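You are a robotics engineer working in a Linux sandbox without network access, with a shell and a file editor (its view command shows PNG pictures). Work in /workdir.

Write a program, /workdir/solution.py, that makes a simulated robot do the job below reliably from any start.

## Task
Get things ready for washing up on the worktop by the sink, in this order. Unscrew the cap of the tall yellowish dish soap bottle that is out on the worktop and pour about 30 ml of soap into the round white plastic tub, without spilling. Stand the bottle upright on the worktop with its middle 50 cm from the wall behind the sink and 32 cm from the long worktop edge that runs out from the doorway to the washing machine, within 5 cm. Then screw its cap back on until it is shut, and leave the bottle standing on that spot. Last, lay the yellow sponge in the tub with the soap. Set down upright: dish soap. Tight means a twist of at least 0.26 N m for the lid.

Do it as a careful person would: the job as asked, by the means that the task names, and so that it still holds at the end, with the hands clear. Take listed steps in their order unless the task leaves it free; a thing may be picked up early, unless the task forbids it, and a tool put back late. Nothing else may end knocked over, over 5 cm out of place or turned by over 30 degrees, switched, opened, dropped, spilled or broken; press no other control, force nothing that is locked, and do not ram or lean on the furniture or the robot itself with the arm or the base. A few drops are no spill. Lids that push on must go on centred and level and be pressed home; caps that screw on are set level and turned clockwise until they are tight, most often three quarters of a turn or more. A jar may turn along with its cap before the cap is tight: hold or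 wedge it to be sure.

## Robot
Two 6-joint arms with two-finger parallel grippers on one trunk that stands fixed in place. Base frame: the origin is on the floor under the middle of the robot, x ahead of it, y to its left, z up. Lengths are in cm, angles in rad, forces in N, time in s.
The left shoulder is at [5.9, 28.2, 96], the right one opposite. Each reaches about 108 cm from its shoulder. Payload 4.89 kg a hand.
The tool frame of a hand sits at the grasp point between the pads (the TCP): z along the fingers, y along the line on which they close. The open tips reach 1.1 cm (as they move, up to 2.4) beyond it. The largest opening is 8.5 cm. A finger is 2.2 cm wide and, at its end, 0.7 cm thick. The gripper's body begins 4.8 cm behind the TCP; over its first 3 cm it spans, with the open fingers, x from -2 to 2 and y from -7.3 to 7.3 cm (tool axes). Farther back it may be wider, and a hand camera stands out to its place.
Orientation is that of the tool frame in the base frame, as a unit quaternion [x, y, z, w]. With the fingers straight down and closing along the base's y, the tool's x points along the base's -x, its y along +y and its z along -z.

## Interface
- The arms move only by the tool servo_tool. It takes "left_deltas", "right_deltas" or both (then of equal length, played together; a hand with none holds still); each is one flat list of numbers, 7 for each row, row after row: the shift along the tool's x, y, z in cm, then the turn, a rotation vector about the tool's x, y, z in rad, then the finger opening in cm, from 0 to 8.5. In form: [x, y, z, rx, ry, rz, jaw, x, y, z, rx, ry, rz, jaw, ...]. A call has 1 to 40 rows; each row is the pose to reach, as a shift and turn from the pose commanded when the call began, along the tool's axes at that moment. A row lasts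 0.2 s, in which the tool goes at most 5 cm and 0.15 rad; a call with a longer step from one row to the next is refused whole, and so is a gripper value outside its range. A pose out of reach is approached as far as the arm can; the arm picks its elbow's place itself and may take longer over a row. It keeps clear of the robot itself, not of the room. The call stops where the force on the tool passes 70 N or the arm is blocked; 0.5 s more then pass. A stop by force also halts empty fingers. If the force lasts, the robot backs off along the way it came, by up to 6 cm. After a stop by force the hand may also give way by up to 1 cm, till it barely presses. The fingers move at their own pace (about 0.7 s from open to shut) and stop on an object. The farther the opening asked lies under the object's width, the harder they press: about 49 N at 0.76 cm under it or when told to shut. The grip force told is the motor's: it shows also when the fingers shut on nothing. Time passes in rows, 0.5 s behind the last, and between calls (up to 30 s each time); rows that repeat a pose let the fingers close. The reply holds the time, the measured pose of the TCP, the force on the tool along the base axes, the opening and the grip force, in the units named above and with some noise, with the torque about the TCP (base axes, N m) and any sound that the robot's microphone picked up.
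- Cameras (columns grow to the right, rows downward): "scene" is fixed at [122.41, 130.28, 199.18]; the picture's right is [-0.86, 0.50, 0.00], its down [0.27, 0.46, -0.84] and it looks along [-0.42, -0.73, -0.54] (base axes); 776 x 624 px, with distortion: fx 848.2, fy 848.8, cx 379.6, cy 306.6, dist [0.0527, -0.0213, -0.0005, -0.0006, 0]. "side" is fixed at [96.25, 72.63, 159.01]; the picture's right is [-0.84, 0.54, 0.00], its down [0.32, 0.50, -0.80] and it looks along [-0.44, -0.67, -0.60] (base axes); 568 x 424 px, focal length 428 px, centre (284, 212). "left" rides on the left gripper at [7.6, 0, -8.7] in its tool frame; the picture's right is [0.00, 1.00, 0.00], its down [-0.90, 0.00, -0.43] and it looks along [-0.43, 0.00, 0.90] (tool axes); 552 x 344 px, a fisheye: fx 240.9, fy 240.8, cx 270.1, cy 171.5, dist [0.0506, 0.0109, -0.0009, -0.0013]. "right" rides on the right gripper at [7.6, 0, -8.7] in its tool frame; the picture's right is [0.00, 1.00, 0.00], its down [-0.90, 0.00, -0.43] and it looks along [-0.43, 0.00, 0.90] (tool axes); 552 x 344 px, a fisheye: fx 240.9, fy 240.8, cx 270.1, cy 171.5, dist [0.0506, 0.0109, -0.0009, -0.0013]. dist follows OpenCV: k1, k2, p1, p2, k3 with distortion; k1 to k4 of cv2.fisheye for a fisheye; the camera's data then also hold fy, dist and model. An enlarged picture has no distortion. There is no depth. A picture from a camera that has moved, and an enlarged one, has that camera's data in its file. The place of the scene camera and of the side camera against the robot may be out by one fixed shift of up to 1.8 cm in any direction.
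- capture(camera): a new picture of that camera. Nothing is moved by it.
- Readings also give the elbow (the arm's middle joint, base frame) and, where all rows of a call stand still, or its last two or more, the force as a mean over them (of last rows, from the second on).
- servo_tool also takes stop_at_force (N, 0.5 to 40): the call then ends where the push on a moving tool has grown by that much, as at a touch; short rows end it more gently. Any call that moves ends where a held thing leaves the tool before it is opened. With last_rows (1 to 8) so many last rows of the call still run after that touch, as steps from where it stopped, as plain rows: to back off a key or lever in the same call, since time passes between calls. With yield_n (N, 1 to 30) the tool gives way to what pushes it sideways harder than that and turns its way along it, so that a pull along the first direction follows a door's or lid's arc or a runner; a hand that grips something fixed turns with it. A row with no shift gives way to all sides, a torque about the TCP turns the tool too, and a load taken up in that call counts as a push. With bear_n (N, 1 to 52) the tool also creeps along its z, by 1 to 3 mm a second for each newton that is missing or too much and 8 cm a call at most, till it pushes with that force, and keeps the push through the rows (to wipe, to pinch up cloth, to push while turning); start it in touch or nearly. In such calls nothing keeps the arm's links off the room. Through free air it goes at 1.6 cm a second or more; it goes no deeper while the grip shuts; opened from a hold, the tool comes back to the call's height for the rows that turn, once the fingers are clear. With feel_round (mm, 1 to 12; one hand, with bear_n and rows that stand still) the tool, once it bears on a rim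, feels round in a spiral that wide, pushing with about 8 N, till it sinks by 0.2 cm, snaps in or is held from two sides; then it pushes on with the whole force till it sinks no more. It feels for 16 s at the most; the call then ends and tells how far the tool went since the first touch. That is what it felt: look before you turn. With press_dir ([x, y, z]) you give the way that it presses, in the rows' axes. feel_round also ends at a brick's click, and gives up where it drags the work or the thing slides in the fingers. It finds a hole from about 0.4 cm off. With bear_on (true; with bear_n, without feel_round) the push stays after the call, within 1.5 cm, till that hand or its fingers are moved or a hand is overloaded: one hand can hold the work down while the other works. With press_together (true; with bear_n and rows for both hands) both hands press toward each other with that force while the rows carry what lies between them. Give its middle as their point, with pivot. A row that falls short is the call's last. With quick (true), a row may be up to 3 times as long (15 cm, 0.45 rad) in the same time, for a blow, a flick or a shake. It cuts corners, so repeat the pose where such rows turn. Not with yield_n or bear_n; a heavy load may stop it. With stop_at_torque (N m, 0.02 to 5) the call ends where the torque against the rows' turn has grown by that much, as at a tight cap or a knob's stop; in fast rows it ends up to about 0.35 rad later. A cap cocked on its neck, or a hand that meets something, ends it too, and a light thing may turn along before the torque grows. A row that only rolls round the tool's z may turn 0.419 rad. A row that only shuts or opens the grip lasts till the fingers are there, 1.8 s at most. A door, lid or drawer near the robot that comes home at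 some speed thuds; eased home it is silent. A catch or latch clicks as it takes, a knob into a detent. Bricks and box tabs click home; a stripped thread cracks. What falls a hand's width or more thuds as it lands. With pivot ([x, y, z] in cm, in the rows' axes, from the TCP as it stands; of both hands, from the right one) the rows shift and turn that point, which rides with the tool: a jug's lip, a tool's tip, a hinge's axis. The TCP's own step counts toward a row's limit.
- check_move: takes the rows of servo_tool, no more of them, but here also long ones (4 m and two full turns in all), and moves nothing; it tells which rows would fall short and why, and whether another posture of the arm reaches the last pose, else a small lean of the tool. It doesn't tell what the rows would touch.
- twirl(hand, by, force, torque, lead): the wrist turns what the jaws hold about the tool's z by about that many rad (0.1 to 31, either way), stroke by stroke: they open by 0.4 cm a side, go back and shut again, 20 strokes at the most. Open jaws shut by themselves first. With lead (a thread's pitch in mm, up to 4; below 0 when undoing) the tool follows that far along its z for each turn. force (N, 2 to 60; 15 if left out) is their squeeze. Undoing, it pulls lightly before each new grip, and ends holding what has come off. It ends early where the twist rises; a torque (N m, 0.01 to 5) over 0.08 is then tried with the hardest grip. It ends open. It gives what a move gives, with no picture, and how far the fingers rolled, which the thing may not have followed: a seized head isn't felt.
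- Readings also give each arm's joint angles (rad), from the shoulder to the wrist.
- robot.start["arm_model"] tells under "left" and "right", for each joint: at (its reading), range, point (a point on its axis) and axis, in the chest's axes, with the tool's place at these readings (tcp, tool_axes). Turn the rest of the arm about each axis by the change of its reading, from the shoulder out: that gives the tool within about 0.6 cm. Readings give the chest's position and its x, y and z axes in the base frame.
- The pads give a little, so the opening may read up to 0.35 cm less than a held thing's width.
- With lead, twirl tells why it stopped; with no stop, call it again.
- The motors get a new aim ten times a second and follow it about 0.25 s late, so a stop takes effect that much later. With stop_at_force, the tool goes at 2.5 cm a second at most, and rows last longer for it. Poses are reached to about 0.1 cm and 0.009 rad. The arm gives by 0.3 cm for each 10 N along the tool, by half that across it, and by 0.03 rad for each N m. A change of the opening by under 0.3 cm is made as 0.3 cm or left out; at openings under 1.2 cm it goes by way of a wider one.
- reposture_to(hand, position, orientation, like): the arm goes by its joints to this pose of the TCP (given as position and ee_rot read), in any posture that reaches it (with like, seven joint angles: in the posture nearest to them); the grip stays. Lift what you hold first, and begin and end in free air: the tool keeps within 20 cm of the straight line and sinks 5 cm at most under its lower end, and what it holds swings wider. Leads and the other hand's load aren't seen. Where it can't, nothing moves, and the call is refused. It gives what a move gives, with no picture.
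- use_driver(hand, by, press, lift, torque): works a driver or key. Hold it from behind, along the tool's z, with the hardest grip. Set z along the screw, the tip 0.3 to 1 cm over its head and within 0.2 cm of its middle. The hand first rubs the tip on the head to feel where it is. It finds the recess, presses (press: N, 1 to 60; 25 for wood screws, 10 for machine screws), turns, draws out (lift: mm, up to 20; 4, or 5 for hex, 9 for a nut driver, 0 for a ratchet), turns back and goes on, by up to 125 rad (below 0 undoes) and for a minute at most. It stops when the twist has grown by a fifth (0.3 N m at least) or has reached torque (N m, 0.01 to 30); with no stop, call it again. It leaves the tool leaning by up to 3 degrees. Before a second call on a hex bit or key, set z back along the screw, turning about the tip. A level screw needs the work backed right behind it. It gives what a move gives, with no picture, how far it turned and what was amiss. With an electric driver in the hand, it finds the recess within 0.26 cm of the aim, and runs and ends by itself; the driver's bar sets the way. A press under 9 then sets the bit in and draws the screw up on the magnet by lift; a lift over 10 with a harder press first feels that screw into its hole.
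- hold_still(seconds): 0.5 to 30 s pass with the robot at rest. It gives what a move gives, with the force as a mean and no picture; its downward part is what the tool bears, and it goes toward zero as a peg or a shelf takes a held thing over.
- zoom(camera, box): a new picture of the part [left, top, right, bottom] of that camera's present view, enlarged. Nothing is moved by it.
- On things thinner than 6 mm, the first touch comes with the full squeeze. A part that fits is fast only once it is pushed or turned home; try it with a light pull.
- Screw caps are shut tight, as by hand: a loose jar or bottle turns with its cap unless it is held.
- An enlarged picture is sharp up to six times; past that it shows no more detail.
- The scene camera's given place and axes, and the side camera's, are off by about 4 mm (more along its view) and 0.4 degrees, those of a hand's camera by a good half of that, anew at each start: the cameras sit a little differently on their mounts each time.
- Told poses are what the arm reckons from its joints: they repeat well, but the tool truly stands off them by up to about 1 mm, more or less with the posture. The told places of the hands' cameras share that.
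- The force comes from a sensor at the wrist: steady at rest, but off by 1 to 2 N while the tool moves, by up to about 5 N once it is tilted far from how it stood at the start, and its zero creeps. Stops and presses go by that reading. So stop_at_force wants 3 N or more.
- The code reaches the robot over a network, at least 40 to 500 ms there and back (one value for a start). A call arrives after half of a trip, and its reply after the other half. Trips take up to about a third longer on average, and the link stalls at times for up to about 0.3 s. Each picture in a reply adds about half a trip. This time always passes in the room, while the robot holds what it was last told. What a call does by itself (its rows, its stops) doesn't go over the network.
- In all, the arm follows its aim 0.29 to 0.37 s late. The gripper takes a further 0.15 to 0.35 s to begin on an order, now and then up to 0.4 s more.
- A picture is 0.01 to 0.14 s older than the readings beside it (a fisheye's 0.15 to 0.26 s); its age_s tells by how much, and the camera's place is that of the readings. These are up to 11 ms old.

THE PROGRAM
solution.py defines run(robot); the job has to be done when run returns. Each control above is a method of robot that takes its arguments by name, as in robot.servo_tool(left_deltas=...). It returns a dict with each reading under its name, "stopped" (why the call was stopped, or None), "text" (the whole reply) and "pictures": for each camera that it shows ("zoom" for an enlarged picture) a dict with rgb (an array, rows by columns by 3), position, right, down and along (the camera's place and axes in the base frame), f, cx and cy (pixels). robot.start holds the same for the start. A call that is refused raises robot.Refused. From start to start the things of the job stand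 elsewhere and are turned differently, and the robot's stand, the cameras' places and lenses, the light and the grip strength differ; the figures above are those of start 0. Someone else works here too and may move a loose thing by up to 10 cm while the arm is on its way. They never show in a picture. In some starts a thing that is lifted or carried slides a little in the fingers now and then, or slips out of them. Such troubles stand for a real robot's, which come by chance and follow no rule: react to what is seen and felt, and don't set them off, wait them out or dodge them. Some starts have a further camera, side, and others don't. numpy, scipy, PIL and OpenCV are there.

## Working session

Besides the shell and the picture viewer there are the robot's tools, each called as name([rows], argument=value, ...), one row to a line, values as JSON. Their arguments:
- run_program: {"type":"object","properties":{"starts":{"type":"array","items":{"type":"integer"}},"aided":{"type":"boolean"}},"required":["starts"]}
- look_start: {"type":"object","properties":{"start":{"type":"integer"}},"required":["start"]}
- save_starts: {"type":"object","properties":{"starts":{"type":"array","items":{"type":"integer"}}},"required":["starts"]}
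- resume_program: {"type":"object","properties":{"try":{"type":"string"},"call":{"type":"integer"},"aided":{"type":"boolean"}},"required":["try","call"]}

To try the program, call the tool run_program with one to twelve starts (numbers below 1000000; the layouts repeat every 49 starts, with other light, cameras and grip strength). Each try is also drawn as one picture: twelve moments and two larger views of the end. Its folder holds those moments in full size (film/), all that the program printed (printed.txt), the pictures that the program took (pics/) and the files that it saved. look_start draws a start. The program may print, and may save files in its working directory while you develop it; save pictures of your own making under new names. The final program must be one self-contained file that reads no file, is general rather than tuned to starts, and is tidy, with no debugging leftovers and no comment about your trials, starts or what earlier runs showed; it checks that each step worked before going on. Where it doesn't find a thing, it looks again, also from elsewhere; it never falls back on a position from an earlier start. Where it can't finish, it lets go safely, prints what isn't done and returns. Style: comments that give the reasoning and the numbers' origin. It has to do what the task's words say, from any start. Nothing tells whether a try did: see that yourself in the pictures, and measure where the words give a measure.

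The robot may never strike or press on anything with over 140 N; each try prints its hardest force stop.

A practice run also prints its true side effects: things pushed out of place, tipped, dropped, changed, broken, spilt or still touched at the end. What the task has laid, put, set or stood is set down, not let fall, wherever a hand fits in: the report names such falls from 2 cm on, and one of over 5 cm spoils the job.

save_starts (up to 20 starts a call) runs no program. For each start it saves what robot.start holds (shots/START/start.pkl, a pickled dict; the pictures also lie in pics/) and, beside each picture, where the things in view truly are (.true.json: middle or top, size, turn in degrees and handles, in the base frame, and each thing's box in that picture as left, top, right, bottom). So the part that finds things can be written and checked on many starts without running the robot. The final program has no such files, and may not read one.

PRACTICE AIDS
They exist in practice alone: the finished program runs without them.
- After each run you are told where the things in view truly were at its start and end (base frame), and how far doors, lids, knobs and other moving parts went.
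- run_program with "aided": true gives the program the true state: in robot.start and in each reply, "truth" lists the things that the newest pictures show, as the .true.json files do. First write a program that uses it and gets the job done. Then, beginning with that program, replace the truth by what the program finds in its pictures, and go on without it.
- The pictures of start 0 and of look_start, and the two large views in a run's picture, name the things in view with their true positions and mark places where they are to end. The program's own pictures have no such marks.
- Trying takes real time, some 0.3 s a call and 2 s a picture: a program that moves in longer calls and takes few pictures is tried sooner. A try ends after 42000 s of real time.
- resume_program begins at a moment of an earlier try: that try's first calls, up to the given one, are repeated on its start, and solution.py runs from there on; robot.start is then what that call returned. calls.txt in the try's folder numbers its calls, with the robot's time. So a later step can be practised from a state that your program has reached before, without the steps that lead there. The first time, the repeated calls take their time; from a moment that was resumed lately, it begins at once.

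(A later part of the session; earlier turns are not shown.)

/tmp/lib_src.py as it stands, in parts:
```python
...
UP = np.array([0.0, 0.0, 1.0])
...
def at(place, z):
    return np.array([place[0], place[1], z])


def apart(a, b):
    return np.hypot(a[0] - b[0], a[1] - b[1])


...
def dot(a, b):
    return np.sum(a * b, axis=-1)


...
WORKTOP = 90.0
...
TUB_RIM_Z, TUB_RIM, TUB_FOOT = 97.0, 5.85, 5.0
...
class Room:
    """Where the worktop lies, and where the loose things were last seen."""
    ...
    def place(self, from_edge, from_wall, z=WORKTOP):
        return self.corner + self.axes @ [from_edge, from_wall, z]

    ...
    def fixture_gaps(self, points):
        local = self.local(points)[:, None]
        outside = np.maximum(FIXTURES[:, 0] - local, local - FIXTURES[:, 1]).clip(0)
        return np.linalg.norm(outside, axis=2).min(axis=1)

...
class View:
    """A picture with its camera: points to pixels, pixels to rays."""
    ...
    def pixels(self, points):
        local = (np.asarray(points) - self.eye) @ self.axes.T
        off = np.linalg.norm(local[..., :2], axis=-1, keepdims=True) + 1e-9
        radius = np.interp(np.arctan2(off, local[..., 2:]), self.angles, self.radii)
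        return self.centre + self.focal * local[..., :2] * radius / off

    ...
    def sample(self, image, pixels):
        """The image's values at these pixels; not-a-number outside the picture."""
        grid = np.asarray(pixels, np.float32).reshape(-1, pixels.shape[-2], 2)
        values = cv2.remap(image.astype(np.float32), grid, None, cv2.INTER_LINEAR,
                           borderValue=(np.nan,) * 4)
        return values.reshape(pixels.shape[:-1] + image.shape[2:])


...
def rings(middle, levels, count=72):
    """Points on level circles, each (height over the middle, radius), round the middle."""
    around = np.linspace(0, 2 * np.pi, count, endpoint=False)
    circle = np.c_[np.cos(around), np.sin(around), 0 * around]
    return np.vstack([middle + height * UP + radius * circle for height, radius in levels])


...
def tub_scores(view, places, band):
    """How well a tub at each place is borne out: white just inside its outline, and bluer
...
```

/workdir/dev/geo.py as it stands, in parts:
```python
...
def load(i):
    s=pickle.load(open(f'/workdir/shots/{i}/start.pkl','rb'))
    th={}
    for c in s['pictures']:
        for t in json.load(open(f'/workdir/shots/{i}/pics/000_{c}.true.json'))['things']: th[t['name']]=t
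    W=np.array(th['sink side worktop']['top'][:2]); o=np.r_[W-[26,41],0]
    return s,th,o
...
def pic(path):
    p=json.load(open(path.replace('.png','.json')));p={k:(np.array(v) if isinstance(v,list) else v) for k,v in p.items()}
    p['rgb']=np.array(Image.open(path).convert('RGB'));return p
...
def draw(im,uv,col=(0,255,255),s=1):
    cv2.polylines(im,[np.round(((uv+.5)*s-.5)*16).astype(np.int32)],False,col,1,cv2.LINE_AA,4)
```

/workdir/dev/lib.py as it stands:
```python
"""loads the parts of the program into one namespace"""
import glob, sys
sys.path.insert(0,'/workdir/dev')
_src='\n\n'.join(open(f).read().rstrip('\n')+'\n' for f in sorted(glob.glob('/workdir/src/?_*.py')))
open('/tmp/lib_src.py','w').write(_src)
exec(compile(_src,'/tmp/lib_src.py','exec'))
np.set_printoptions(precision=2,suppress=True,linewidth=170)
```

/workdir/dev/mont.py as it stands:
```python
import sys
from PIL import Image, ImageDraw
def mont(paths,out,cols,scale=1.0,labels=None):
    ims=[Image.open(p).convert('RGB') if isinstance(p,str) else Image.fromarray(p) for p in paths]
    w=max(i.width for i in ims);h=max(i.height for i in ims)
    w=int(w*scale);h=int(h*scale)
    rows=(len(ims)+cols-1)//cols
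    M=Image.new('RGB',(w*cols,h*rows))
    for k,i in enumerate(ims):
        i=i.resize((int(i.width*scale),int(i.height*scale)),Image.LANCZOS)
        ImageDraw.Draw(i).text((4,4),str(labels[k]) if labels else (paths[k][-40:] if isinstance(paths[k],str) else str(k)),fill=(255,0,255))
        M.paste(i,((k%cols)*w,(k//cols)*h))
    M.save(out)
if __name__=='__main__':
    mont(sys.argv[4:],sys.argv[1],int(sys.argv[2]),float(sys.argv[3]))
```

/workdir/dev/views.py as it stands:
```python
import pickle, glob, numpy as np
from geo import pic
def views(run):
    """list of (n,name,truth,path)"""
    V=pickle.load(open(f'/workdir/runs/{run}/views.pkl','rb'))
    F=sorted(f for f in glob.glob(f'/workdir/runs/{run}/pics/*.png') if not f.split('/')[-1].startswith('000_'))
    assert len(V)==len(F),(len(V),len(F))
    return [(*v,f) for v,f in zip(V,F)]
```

View /tmp/m.png

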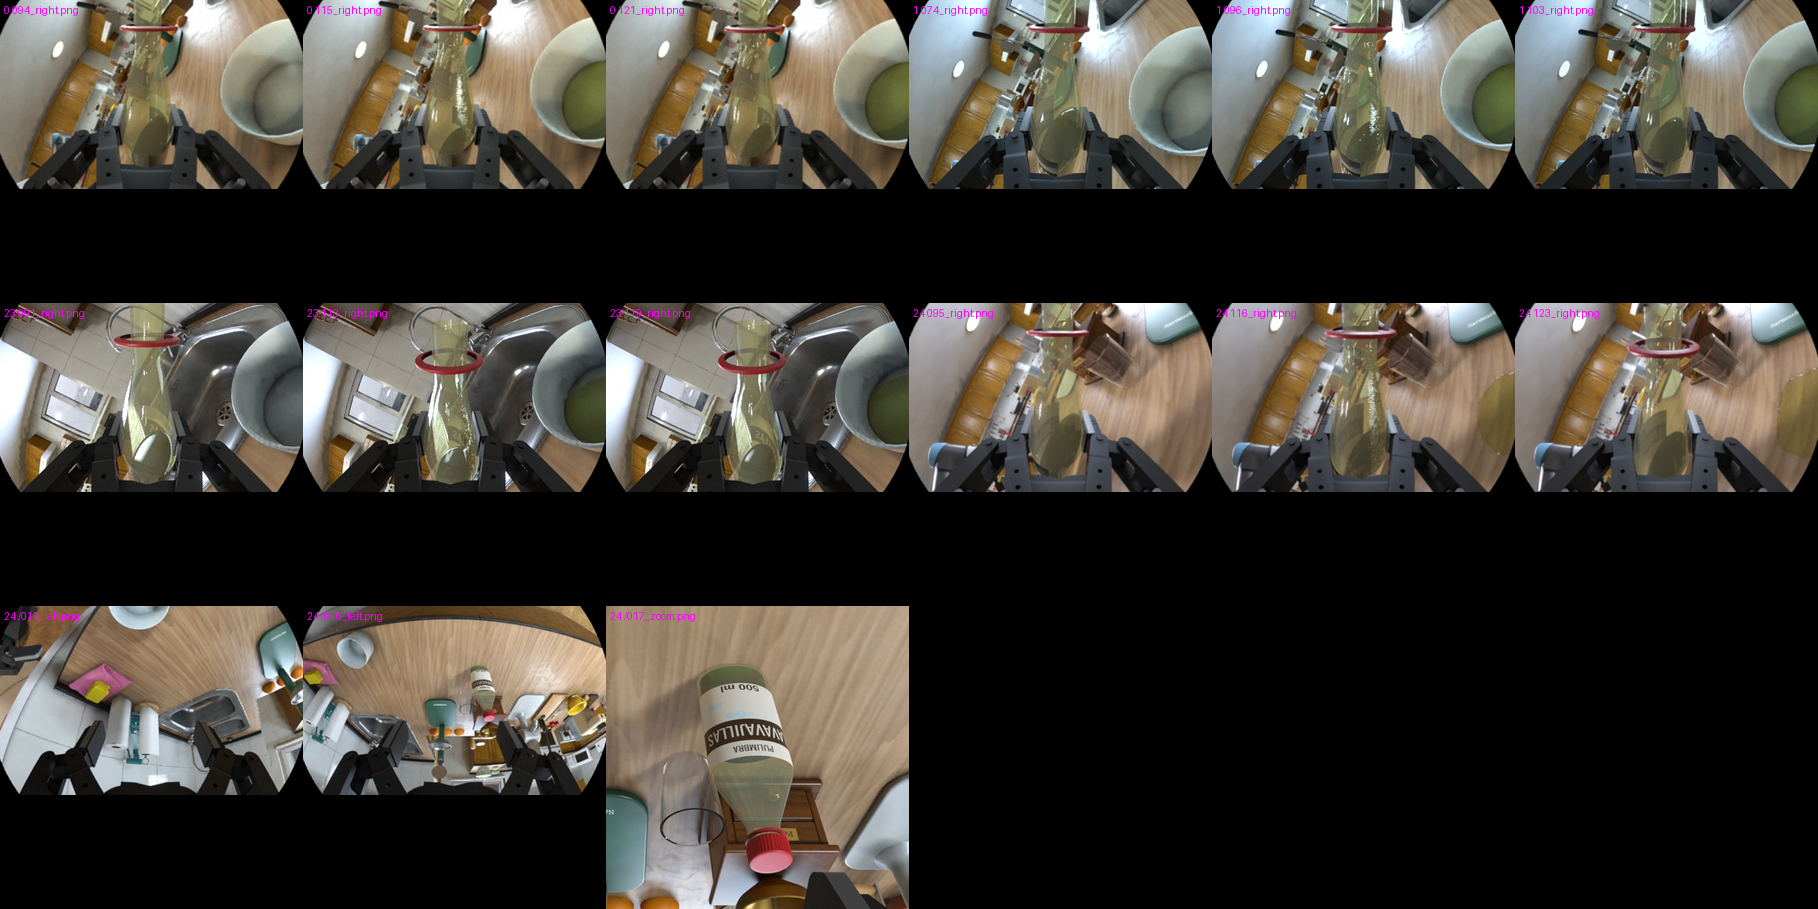

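```bash
cd /workdir/dev && cat > tubset.py <<'E'
from lib import *
from views import *
import geo, os
def dataset(shots=True):
    D=[]
    if shots:
        for i in range(40):
            s,th,o=geo.load(i)
            if 'food tub' not in th: continue
            for c in ('left','right'): D.append((f'shot{i}{c}',s['pictures'][c],o,np.array(th['food tub']['centre'])))
    for r in sorted(os.listdir('/workdir/runs')):
        if not os.path.exists(f'/workdir/runs/{r}/views.pkl'): continue
        i=int(r.split('start')[1])%49
        if i>=40: continue
        o=geo.load(i)[2]
        try: V=views(r)
        except AssertionError: continue
        for v in V:
            if 'food tub' in v[2]:
                p=pic(v[3])
                if p['along'][2]<-.6 or 'right.png' in v[3]: D.append((v[3][14:],p,o,np.array(v[2]['food tub']['centre'])))
    return D
E
python3 - <<'E'
from tubset import *
D=dataset();print(len(D))
R=[]
for name,p,o,t in D:
    v=View(p);room=Room(o,0)
    places = np.array([room.place(u, v, TUB_RIM_Z) for u in range(0, 56) for v in range(8, 100)]);places = places[room.fixture_gaps(places) > 3]
    sc=tub_scores(v,places,.9);b=places[sc.argmax()]
    px=v.pixels(rings(at(t,97),[(0,5.85)]));vis=((px>0)&(px<v.size)).all(1).mean()
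    R.append((name,sc.max(),apart(b,t),vis))
print('false hits');[print(r[0],np.array(r[1:])) for r in sorted(R,key=lambda r:-r[1]) if r[2]>2 and r[1]>.42]
print('weak true');[print(r[0],np.array(r[1:])) for r in sorted(R,key=lambda r:r[1]) if r[3]>.95 and (r[1]<.7 or r[2]>2)]
print(np.percentile([r[1] for r in R if r[2]<2],[0,10,25,50,75,100]),sum(r[2]<2 for r in R))
E
```

```text
203
false hits
shot22left [0.87 2.16 1.  ]
014_start6/pics/021_zoom.png [ 0.84 11.3   0.67]
014_start6/pics/025_zoom.png [ 0.66 11.46  1.  ]
014_start24/pics/082_zoom.png [ 0.64 32.29  0.49]
shot25right [ 0.63 13.36  1.  ]
014_start1/pics/026_zoom.png [ 0.6  42.99  0.  ]
014_start23/pics/047_zoom.png [0.6  2.11 0.  ]
014_start24/pics/048_zoom.png [ 0.59 43.39  0.  ]
014_start24/pics/037_zoom.png [ 0.58 65.74  0.  ]
014_start24/pics/042_zoom.png [ 0.58 65.74  0.  ]
014_start24/pics/044_zoom.png [ 0.57 65.74  0.  ]
014_start24/pics/019_zoom.png [ 0.57 65.74  0.  ]
014_start6/pics/027_zoom.png [ 0.56 39.53  1.  ]
014_start1/pics/029_zoom.png [ 0.56 41.9   0.  ]
014_start24/pics/126_right.png [ 0.55 38.82  0.  ]
shot11right [ 0.55 11.52  1.  ]
014_start24/pics/050_zoom.png [ 0.55 44.32  0.  ]
shot19right [ 0.54 36.39  1.  ]
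014_start6/pics/059_zoom.png [0.54 9.06 1.  ]
014_start11/pics/080_zoom.png [ 0.53 32.44  0.  ]
014_start0/pics/025_zoom.png [ 0.53 39.73  0.  ]
shot30left [ 0.51 26.15  1.  ]
shot27right [ 0.51 38.56  1.  ]
014_start24/pics/023_zoom.png [ 0.51 67.12  0.  ]
014_start11/pics/038_zoom.png [0.5  2.9  0.08]
014_start24/pics/123_right.png [ 0.49 39.53  0.  ]
014_start0/pics/043_zoom.png [ 0.49 14.65  0.  ]
014_start11/pics/045_zoom.png [0.49 2.9  0.07]
014_start23/pics/076_zoom.png [ 0.49 59.29  0.  ]
shot31left [ 0.48 42.01  1.  ]
014_start24/pics/079_zoom.png [ 0.48 48.77  0.  ]
014_start23/pics/021_zoom.png [0.47 7.85 0.26]
shot38right [ 0.47 41.96  1.  ]
014_start23/pics/033_zoom.png [ 0.46 64.37  0.  ]
014_start0/pics/016_zoom.png [ 0.46 51.45  0.  ]
014_start24/pics/095_right.png [ 0.46 62.99  0.  ]
014_start24/pics/104_right.png [ 0.46 62.99  0.  ]
014_start6/pics/057_zoom.png [ 0.46 31.66  0.15]
014_start24/pics/116_right.png [ 0.46 37.43  0.  ]
014_start24/pics/098_right.png [ 0.45 62.99  0.  ]
014_start23/pics/038_zoom.png [ 0.45 64.37  0.  ]
014_start24/pics/114_right.png [ 0.45 62.99  0.  ]
014_start23/pics/015_zoom.png [ 0.45 63.27  0.  ]
014_start23/pics/040_zoom.png [ 0.44 64.37  0.  ]
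014_start1/pics/022_zoom.png [ 0.44 29.55  0.  ]
014_start24/pics/107_right.png [ 0.44 62.99  0.  ]
014_start1/pics/015_zoom.png [ 0.43 66.43  0.  ]
weak true
shot21left [ 0.37 17.91  1.  ]
shot33left [ 0.38 32.8   1.  ]
shot23left [ 0.39 13.2   1.  ]
shot36right [ 0.41 34.56  1.  ]
shot26left [ 0.41 32.47  1.  ]
shot15left [ 0.42 63.56  1.  ]
shot20left [ 0.42 11.92  1.  ]
shot12left [0.46 0.71 1.  ]
shot38right [ 0.47 41.96  1.  ]
shot31left [ 0.48 42.01  1.  ]
shot37right [0.49 0.67 1.  ]
shot27right [ 0.51 38.56  1.  ]
shot30left [ 0.51 26.15  1.  ]
shot16right [0.52 0.86 1.  ]
shot26right [0.53 0.41 1.  ]
014_start6/pics/059_zoom.png [0.54 9.06 1.  ]
shot19right [ 0.54 36.39  1.  ]
shot14right [0.54 0.81 1.  ]
shot10left [0.55 1.   1.  ]
shot11right [ 0.55 11.52  1.  ]
shot29right [0.56 0.1  1.  ]
014_start6/pics/027_zoom.png [ 0.56 39.53  1.  ]
014_start23/pics/078_zoom.png [0.58 0.81 1.  ]
shot34left [0.58 0.73 1.  ]
shot2left [0.58 0.85 1.  ]
shot18right [0.6  0.61 1.  ]
shot5right [0.63 0.86 1.  ]
shot25right [ 0.63 13.36  1.  ]
014_start23/pics/034_zoom.png [0.65 0.81 1.  ]
shot13right [0.65 0.58 1.  ]
014_start11/pics/052_zoom.png [0.65 0.91 1.  ]
014_start23/pics/016_zoom.png [0.65 0.81 1.  ]
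shot11left [0.66 0.91 1.  ]
shot17right [0.66 0.51 1.  ]
014_start6/pics/025_zoom.png [ 0.66 11.46  1.  ]
shot6right [0.67 0.32 1.  ]
shot25left [0.68 0.76 1.  ]
shot12right [0.69 0.71 1.  ]
shot21right [0.69 0.2  1.  ]
shot37left [0.69 0.5  1.  ]
shot2right [0.69 0.36 1.  ]
shot0left [0.7 0.6 1. ]
shot22left [0.87 2.16 1.  ]
[0.43 0.58 0.65 0.76 0.91 0.98] 128
```

```bash
cd /workdir/dev && python3 - <<'E'
from tubset import *
from mont import mont
D={d[0]:d for d in dataset()}
L=[];lab=[]
for name in "shot22left 014_start6/pics/021_zoom.png 014_start6/pics/025_zoom.png 014_start24/pics/082_zoom.png shot25right 014_start1/pics/026_zoom.png 014_start24/pics/048_zoom.png 014_start6/pics/059_zoom.png shot37right shot16right shot26right shot14right 014_start23/pics/078_zoom.png 014_start23/pics/034_zoom.png 014_start11/pics/052_zoom.png shot29right".split():
    _,p,o,t=D[name];v=View(p);room=Room(o,0)
    places = np.array([room.place(u, v, TUB_RIM_Z) for u in range(0, 56) for v in range(8, 100)]);places = places[room.fixture_gaps(places) > 3]
    sc=tub_scores(v,places,.9);b=places[sc.argmax()]
    im=p['rgb'].copy();geo.draw(im,v.pixels(rings(at(t,97),[(0,5.85)])),(0,255,0));geo.draw(im,v.pixels(rings(at(b,97),[(0,5.85)])),(255,0,0));L.append(im);lab.append(name)
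mont(L,'/tmp/m.png',4,.72,lab)
E
```

```text
(no output)
```

View /tmp/m.png

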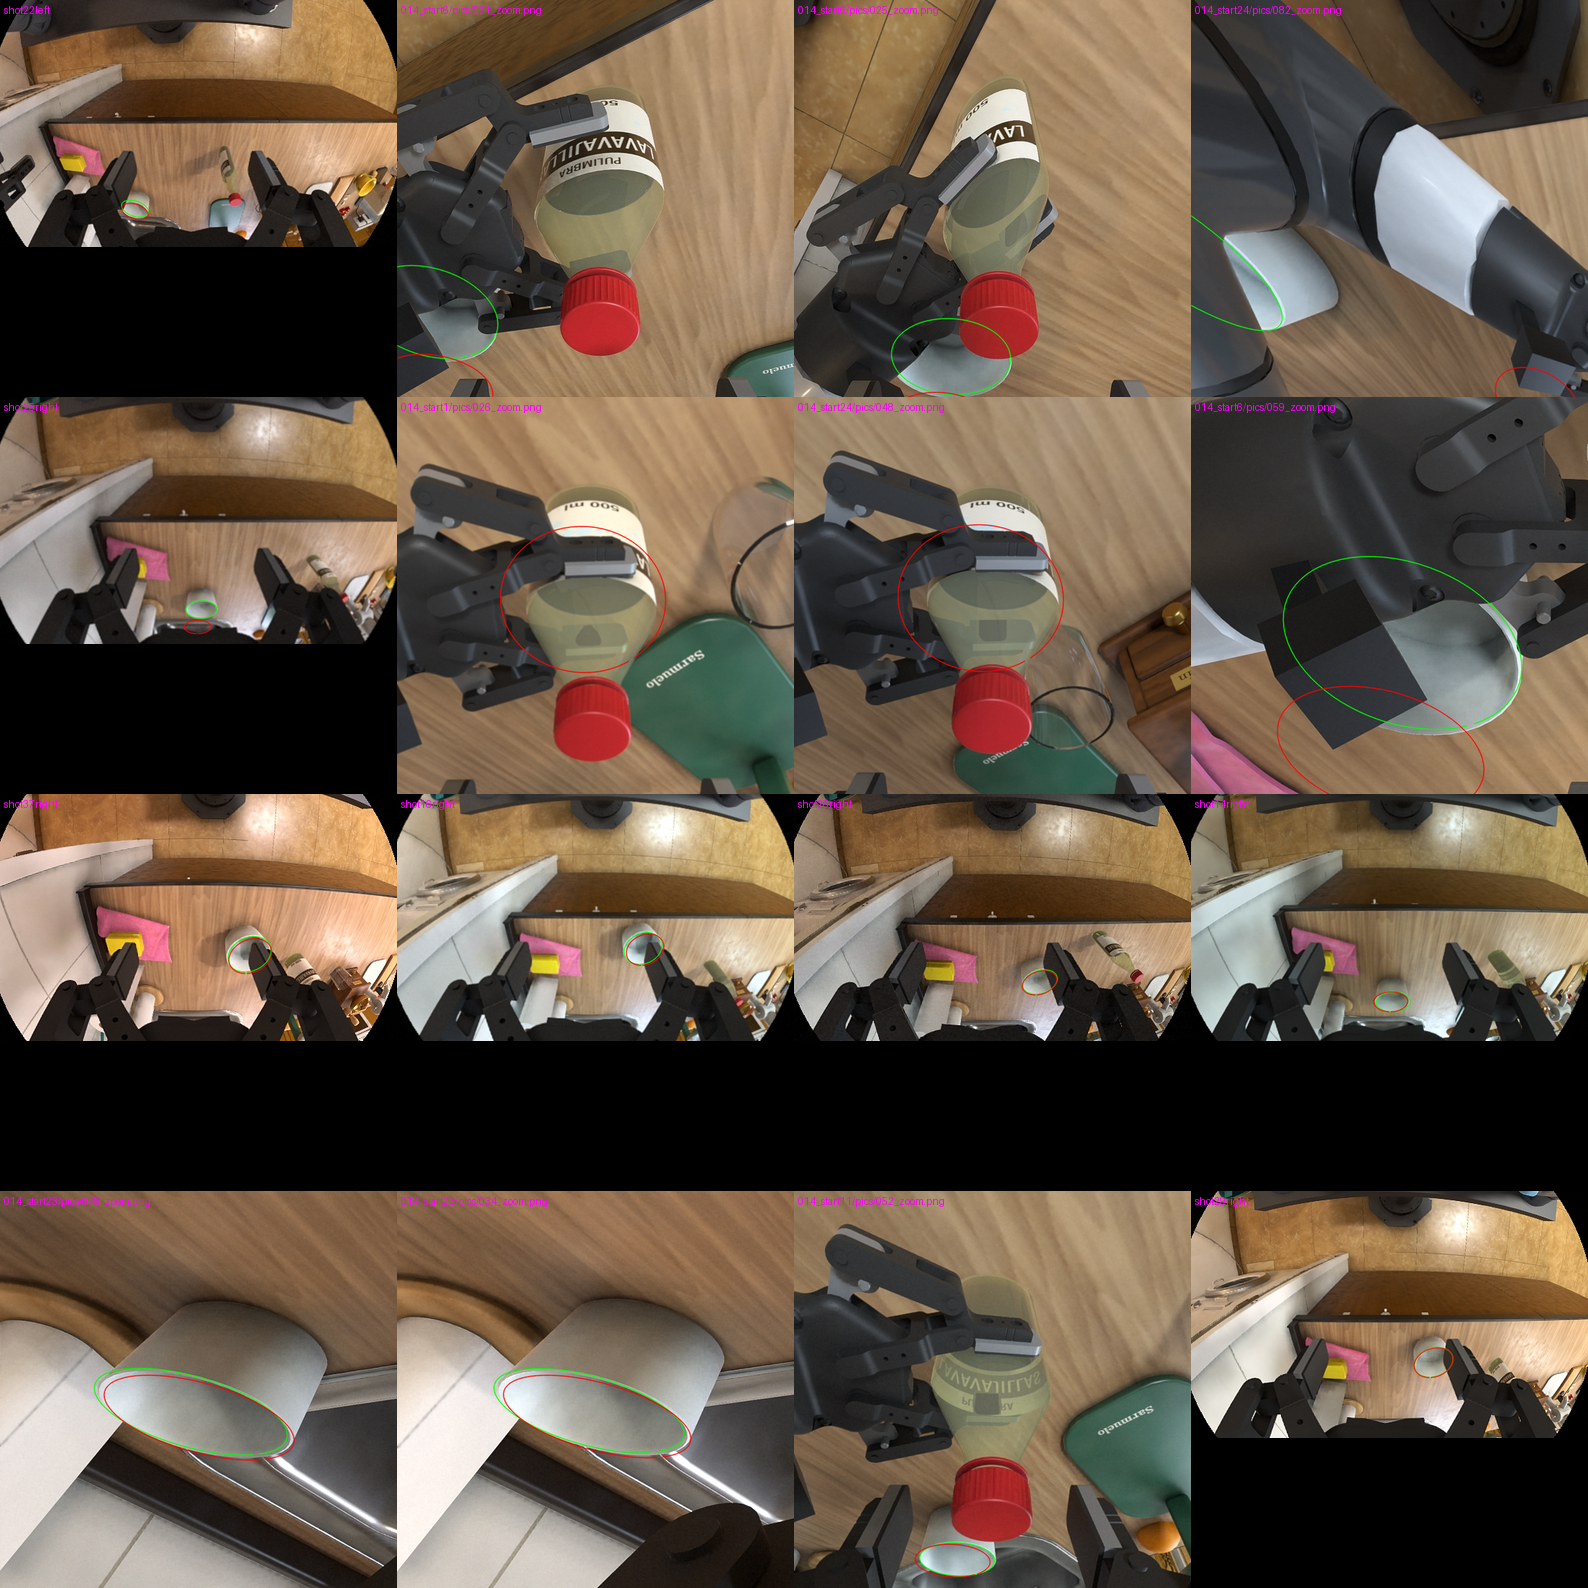

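```bash
cd /workdir/dev && cat > t_tub.py <<'E'
from tubset import *
import time
def tub_scores(view, places, band):
    out = rings(np.zeros(3), [(0, 1)], 48)
    rim = places[:, None] * [1, 1, 0] + TUB_RIM * out + TUB_RIM_Z * UP
    slope = (TUB_RIM - TUB_FOOT) / (TUB_RIM_Z - WORKTOP)
    facing = dot(out - slope * UP, view.eye - rim)[..., None] > 0
    edge = rim + facing * (slope * out + UP) * (WORKTOP - TUB_RIM_Z)
    inner, outer = (view.sample(view.rgb, view.pixels(edge + side * band * out)) for side in (-1, 1))
    white = np.clip((inner.min(axis=-1) / inner.max(axis=-1) - 0.5) / 0.2, 0, 1)
    ratio=np.log(inner/outer)
    bright=np.clip((ratio[...,1]+0.6)/0.3,0,1)
    step = np.tanh(4*np.maximum(ratio[...,2]-ratio[...,0],ratio[...,2]*(inner[...,2]>60)))*bright
    seen = np.isfinite(step) & (outer.max(axis=-1) > 12)
    return np.where(seen, white * step, 0).sum(axis=1) / np.maximum(seen.sum(axis=1), 30)
def find(view,room):
    places = np.array([room.place(u, v, TUB_RIM_Z) for u in range(0, 56) for v in range(8, 100)])
    places = places[room.fixture_gaps(places) > 3]
    scores=tub_scores(view,places,.9);res=[]
    grid=np.array([[x, y, 0] for x in range(-4, 5) for y in range(-4, 5)])
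    for _ in range(3):
        best=places[scores.argmax()];scores[np.linalg.norm(places-best,axis=1)<4]=-1
        for band,cell in((.5,.3),(.3,.1)):
            near=best+cell*grid;s=tub_scores(view,near,band);best=near[s.argmax()]
        res.append((s.max(),best))
    return max(res,key=lambda r:r[0])
R=[]
for name,p,o,t in dataset():
    v=View(p);room=Room(o,0);s,b=find(v,room)
    px=v.pixels(rings(at(t,97),[(0,5.85)]));vis=((px>0)&(px<v.size)).all(1).mean()
    R.append((name,s,apart(b,t),vis))
print('false hits');[print(r[0],np.array(r[1:])) for r in sorted(R,key=lambda r:-r[1]) if r[2]>1.5 and r[1]>.36]
print('weak true');[print(r[0],np.array(r[1:])) for r in sorted(R,key=lambda r:r[1]) if r[2]<1.5 and r[1]<.62]
print('right');[print(r[0],np.array(r[1:])) for r in R if 'right.png' in r[0] and '24' not in r[0]]
print(np.percentile([r[1] for r in R if r[2]<2],[0,10,25,50,75,100]),sum(r[2]<2 for r in R),np.percentile([r[2] for r in R if r[2]<2 and 'zoom' in r[0]],[50,90,100]))
E
time python3 t_tub.py
```

```text
false hits
014_start0/pics/041_zoom.png [ 0.56 48.2   0.  ]
014_start0/pics/043_zoom.png [ 0.55 48.15  0.  ]
shot26left [ 0.55 37.81  1.  ]
shot31left [ 0.54 52.29  1.  ]
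014_start24/pics/050_zoom.png [ 0.53 44.64  0.  ]
014_start1/pics/009_zoom.png [ 0.53 46.82  0.  ]
014_start0/pics/036_zoom.png [ 0.52 48.2   0.  ]
shot2left [ 0.52 46.82  1.  ]
014_start1/pics/026_zoom.png [ 0.51 42.46  0.  ]
014_start6/pics/027_zoom.png [ 0.51 14.7   1.  ]
014_start0/pics/025_zoom.png [ 0.51 45.01  0.  ]
014_start23/pics/009_zoom.png [ 0.51 48.32  0.  ]
014_start0/pics/022_zoom.png [ 0.5  45.01  0.  ]
014_start24/pics/044_zoom.png [ 0.49 44.25  0.  ]
014_start1/pics/029_zoom.png [ 0.49 42.69  0.  ]
014_start24/pics/126_right.png [ 0.48 40.16  0.  ]
014_start24/pics/048_zoom.png [ 0.45 35.11  0.  ]
014_start0/pics/019_zoom.png [ 0.44 45.39  0.  ]
shot11right [ 0.44 11.38  1.  ]
014_start24/pics/095_right.png [ 0.44 40.43  0.  ]
014_start1/pics/022_zoom.png [ 0.44 36.12  0.  ]
014_start24/pics/123_right.png [ 0.44 40.25  0.  ]
014_start6/pics/059_zoom.png [0.44 9.13 1.  ]
014_start24/pics/116_right.png [ 0.44 40.3   0.  ]
014_start24/pics/098_right.png [ 0.44 40.34  0.  ]
shot30left [ 0.44 25.72  1.  ]
014_start6/pics/021_zoom.png [0.43 4.76 0.67]
014_start24/pics/114_right.png [ 0.43 40.34  0.  ]
014_start6/pics/025_zoom.png [ 0.43 11.18  1.  ]
014_start24/pics/107_right.png [ 0.43 40.34  0.  ]
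014_start24/pics/104_right.png [ 0.43 40.25  0.  ]
shot23left [ 0.43 51.01  1.  ]
014_start11/pics/045_zoom.png [ 0.42 32.91  0.07]
014_start24/pics/017_zoom.png [ 0.41 48.62  0.  ]
014_start23/pics/040_zoom.png [ 0.41 60.99  0.  ]
014_start11/pics/023_zoom.png [ 0.4  35.17  0.  ]
014_start23/pics/038_zoom.png [ 0.4  60.99  0.  ]
014_start23/pics/033_zoom.png [ 0.39 60.99  0.  ]
014_start23/pics/015_zoom.png [ 0.39 60.97  0.  ]
014_start23/pics/047_zoom.png [ 0.39 50.66  0.  ]
014_start23/pics/018_zoom.png [ 0.39 51.51  0.  ]
014_start11/pics/080_zoom.png [ 0.39 36.32  0.  ]
014_start1/pics/020_zoom.png [ 0.39 44.01  0.  ]
014_start24/pics/025_zoom.png [ 0.39 65.29  0.  ]
014_start1/pics/015_zoom.png [ 0.38 44.49  0.  ]
014_start24/pics/037_zoom.png [ 0.38 44.41  0.  ]
014_start24/pics/042_zoom.png [ 0.38 44.41  0.  ]
014_start24/pics/019_zoom.png [ 0.38 47.62  0.  ]
014_start24/pics/023_zoom.png [ 0.38 46.89  0.  ]
014_start0/pics/016_zoom.png [ 0.37 45.37  0.  ]
014_start24/pics/079_zoom.png [ 0.37 44.65  0.  ]
014_start6/pics/009_zoom.png [ 0.36 30.88  0.  ]
weak true
014_start0/pics/047_zoom.png [0.4  0.45 0.22]
shot36right [0.41 0.58 1.  ]
014_start0/pics/049_zoom.png [0.42 0.36 0.43]
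shot38right [0.42 0.32 1.  ]
shot26right [0.43 0.32 1.  ]
shot15left [0.44 0.61 1.  ]
shot33left [0.49 0.28 1.  ]
shot11left [0.51 0.22 1.  ]
014_start11/pics/026_zoom.png [0.53 0.58 0.25]
shot10left [0.53 0.42 1.  ]
shot29right [0.53 0.1  1.  ]
shot13right [0.53 0.32 1.  ]
shot25left [0.54 0.36 1.  ]
014_start11/pics/020_zoom.png [0.55 0.58 0.26]
shot34left [0.57 0.64 1.  ]
shot4left [0.57 0.22 1.  ]
shot25right [0.57 0.36 1.  ]
shot12left [0.57 0.5  1.  ]
shot4right [0.59 0.3  1.  ]
shot14right [0.59 0.41 1.  ]
014_start24/pics/082_zoom.png [0.59 0.2  0.49]
shot37right [0.6  0.45 1.  ]
shot22right [0.6 0.5 1. ]
shot19right [0.61 0.22 1.  ]
right
014_start0/pics/094_right.png [0.88 0.86 0.65]
014_start0/pics/097_right.png [0.86 0.92 0.6 ]
014_start0/pics/103_right.png [0.87 0.86 0.6 ]
014_start0/pics/106_right.png [0.86 0.86 0.6 ]
014_start0/pics/112_right.png [0.87 0.86 0.6 ]
014_start0/pics/115_right.png [0.86 0.86 0.6 ]
014_start0/pics/121_right.png [0.87 0.92 0.6 ]
014_start1/pics/074_right.png [0.92 0.28 0.68]
014_start1/pics/077_right.png [0.87 0.28 0.64]
014_start1/pics/084_right.png [0.87 0.28 0.64]
014_start1/pics/086_right.png [0.88 0.28 0.64]
014_start1/pics/093_right.png [0.88 0.36 0.64]
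014_start1/pics/096_right.png [0.88 0.36 0.62]
014_start1/pics/103_right.png [0.88 0.36 0.64]
014_start1/pics/105_right.png [0.88 0.28 0.64]
014_start23/pics/091_right.png [0.85 0.22 0.62]
014_start23/pics/094_right.png [0.91 0.22 0.62]
014_start23/pics/101_right.png [0.9  0.22 0.64]
014_start23/pics/103_right.png [0.89 0.22 0.62]
014_start23/pics/110_right.png [0.89 0.14 0.62]
014_start23/pics/113_right.png [0.87 0.22 0.62]
014_start23/pics/119_right.png [0.88 0.22 0.62]
014_start23/pics/122_right.png [0.89 0.22 0.65]
[0.4  0.56 0.67 0.79 0.89 0.99] 135 [0.43 0.59 1.13]
real	0m35.834s
user	0m34.104s
sys	0m2.729s
```

```bash
cd /workdir/dev && sed -i 's/- 0.5) \/ 0.2, 0, 1)/- 0.6) \/ 0.15, 0, 1)/; s/r\[1\]>.36/r[1]>.42/; s/r\[1\]<.62/r[1]<.56/' t_tub.py && sed -i "s/^print('right').*/print('right',np.array([r[1] for r in R if 'right.png' in r[0] and '24' not in r[0]]));print('whole zoom',[(r[0][4:22],round(float(r[1]),2)) for r in R if 'zoom' in r[0] and r[3]==1 and r[2]<1.5])/" t_tub.py && python3 t_tub.py
```

```text
false hits
shot2left [ 0.51 46.82  1.  ]
shot26left [ 0.51 37.98  1.  ]
014_start24/pics/050_zoom.png [ 0.49 44.64  0.  ]
014_start24/pics/044_zoom.png [ 0.48 44.25  0.  ]
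014_start1/pics/026_zoom.png [ 0.47 42.46  0.  ]
014_start1/pics/029_zoom.png [ 0.47 43.37  0.  ]
014_start6/pics/027_zoom.png [ 0.47 14.7   1.  ]
014_start24/pics/082_zoom.png [ 0.47 23.36  0.49]
shot13right [ 0.47 43.59  1.  ]
014_start0/pics/041_zoom.png [ 0.46 48.2   0.  ]
014_start1/pics/058_zoom.png [ 0.45 56.53  0.  ]
014_start0/pics/043_zoom.png [ 0.44 48.29  0.  ]
014_start1/pics/009_zoom.png [ 0.43 46.82  0.  ]
014_start6/pics/025_zoom.png [ 0.43 11.18  1.  ]
shot30left [ 0.43 25.72  1.  ]
shot11right [ 0.43 11.38  1.  ]
014_start23/pics/009_zoom.png [ 0.43 48.22  0.  ]
014_start6/pics/021_zoom.png [0.43 4.76 0.67]
014_start6/pics/059_zoom.png [0.42 9.2  1.  ]
weak true
014_start11/pics/043_zoom.png [0.34 0.72 0.07]
shot36right [0.37 0.63 1.  ]
014_start0/pics/049_zoom.png [0.4  0.81 0.43]
014_start0/pics/047_zoom.png [0.4  0.45 0.22]
shot15left [0.42 0.61 1.  ]
shot33left [0.46 0.22 1.  ]
shot29right [0.48 0.14 1.  ]
shot37right [0.49 0.42 1.  ]
shot31left [0.5 0.1 1. ]
shot11left [0.5  0.28 1.  ]
shot10left [0.52 0.28 1.  ]
014_start11/pics/026_zoom.png [0.53 0.58 0.25]
shot25left [0.54 0.36 1.  ]
shot25right [0.55 0.22 1.  ]
014_start11/pics/020_zoom.png [0.55 0.58 0.26]
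shot34left [0.56 0.64 1.  ]
right [0.85 0.86 0.87 0.86 0.87 0.86 0.87 0.92 0.87 0.87 0.88 0.88 0.88 0.88 0.88 0.85 0.91 0.9  0.89 0.89 0.87 0.88 0.89]
whole zoom [('start0/pics/009_zo', 0.92), ('start0/pics/020_zo', 0.97), ('start0/pics/037_zo', 0.97), ('start0/pics/081_zo', 0.82), ('start1/pics/010_zo', 0.97), ('start1/pics/016_zo', 0.91), ('start1/pics/061_zo', 0.75), ('start11/pics/009_z', 0.95), ('start11/pics/021_z', 0.99), ('start11/pics/039_z', 0.96), ('start11/pics/052_z', 0.69), ('start11/pics/083_z', 0.96), ('start23/pics/011_z', 0.82), ('start23/pics/016_z', 0.72), ('start23/pics/034_z', 0.72), ('start23/pics/078_z', 0.72), ('start24/pics/009_z', 0.99), ('start6/pics/010_zo', 0.99), ('start6/pics/015_zo', 0.97)]
[0.34 0.55 0.66 0.78 0.88 0.99] 133 [0.45 0.73 1.13]
```

```bash
cd /workdir/dev && cat t_sponge.py && python3 - <<'E'
from lib import *
from views import *
from mont import mont
L=[];lab=[]
for s in (0,1,6,11,23,24):
    V=views(f'014_start{s}')
    k=[v for v in V if v[1]=='zoom' and 'lid' in v[2] and 113<v[2]['lid']['centre'][2]<115]
    L.append(k[0][3]);print(k[0][3],k[0][2]['lid'],k[0][2]['dish soap']['centre'])
mont(L,'/tmp/m.png',3,1)
E
```

```text
from geo import *; from plan import *
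rad=np.radians
def seed(A,p,flip):
    b=A.P[0];a=np.arctan2(p[1]-b[1],p[0]-b[0]);s=np.sign(A.A[0][2])
    return [s*a-0.15,0.6,1.2,0.3,-1.57,0] if flip else [s*a-0.15,0.5,1.2,1.7,1.57,0]
def ev(A,p,R,flip,o,cyl,w):
    q=A.ik(p,R,seed(A,p,flip))
    if q is None or q[2]<0.25 or abs(np.sin(q[4]))<0.3: return -9
    return clear(spheres(A,q,w),o,cyl)[0]
for i in range(40):
    s,th,o=load(i)
    L=Arm(s['arm_model']['left']);Rr=Arm(s['arm_model']['right'])
    S=np.r_[th['sponge']['centre'][:2],95.6];T=np.r_[th['food tub']['centre'][:2],96.3];G=o+[32,50,0]
    out=f'{i:2d} {o[:2]} T{np.round(T-o)[:2]} '
    for name,A,flip in [('L',L,0),('R',Rr,0)]:
        out+=name+': '
        for t in [10,20,30,40,50]:
            a=ev(A,S,down(rad(-90),rad(t)),flip,o,[(G,3.6,112.5),(T,6,97)],8)
            b=max(ev(A,T,down(rad(az),rad(t)),flip,o,[(G,3.6,112.5)],6.3) for az in range(-120,91,15))
            out+=f'{a:4.1f}/{b:4.1f} '
    print(out)
/workdir/runs/014_start0/pics/078_zoom.png {'name': 'lid', 'centre': [68.1, 31.7, 114.0], 'size': [3.2, 3.2, 1.6], 'yaw': -74.0, 'tilt': 1, 'foot_top_z': [113.2, 114.9]} [68.1, 31.9, 101.2]
/workdir/runs/014_start1/pics/058_zoom.png {'name': 'lid', 'centre': [72.7, 33.7, 113.9], 'size': [3.2, 3.2, 1.6], 'yaw': 112.0, 'tilt': 1, 'foot_top_z': [113.1, 114.8]} [72.8, 34.2, 101.1]
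/workdir/runs/014_start6/pics/057_zoom.png {'name': 'lid', 'centre': [52.5, 21.1, 113.9], 'size': [3.2, 3.2, 1.6], 'yaw': 146.0, 'tilt': 1, 'foot_top_z': [113.0, 114.7]} [52.5, 21.4, 101.1]
/workdir/runs/014_start11/pics/080_zoom.png {'name': 'lid', 'centre': [68.8, 37.1, 114.0], 'size': [3.2, 3.2, 1.6], 'yaw': -72.0, 'tilt': 1, 'foot_top_z': [113.2, 114.8]} [68.8, 37.3, 101.1]
/workdir/runs/014_start23/pics/076_zoom.png {'name': 'lid', 'centre': [63.1, 29.7, 113.8], 'size': [3.2, 3.2, 1.6], 'yaw': -74.0, 'tilt': 1, 'foot_top_z': [113.0, 114.6]} [63.1, 29.5, 101.0]
/workdir/runs/014_start24/pics/079_zoom.png {'name': 'lid', 'centre': [62.5, 37.0, 113.9], 'size': [3.2, 3.2, 1.6], 'yaw': 109.0, 'tilt': 0, 'foot_top_z': [113.1, 114.7]} [62.5, 37.0, 101.1]
```

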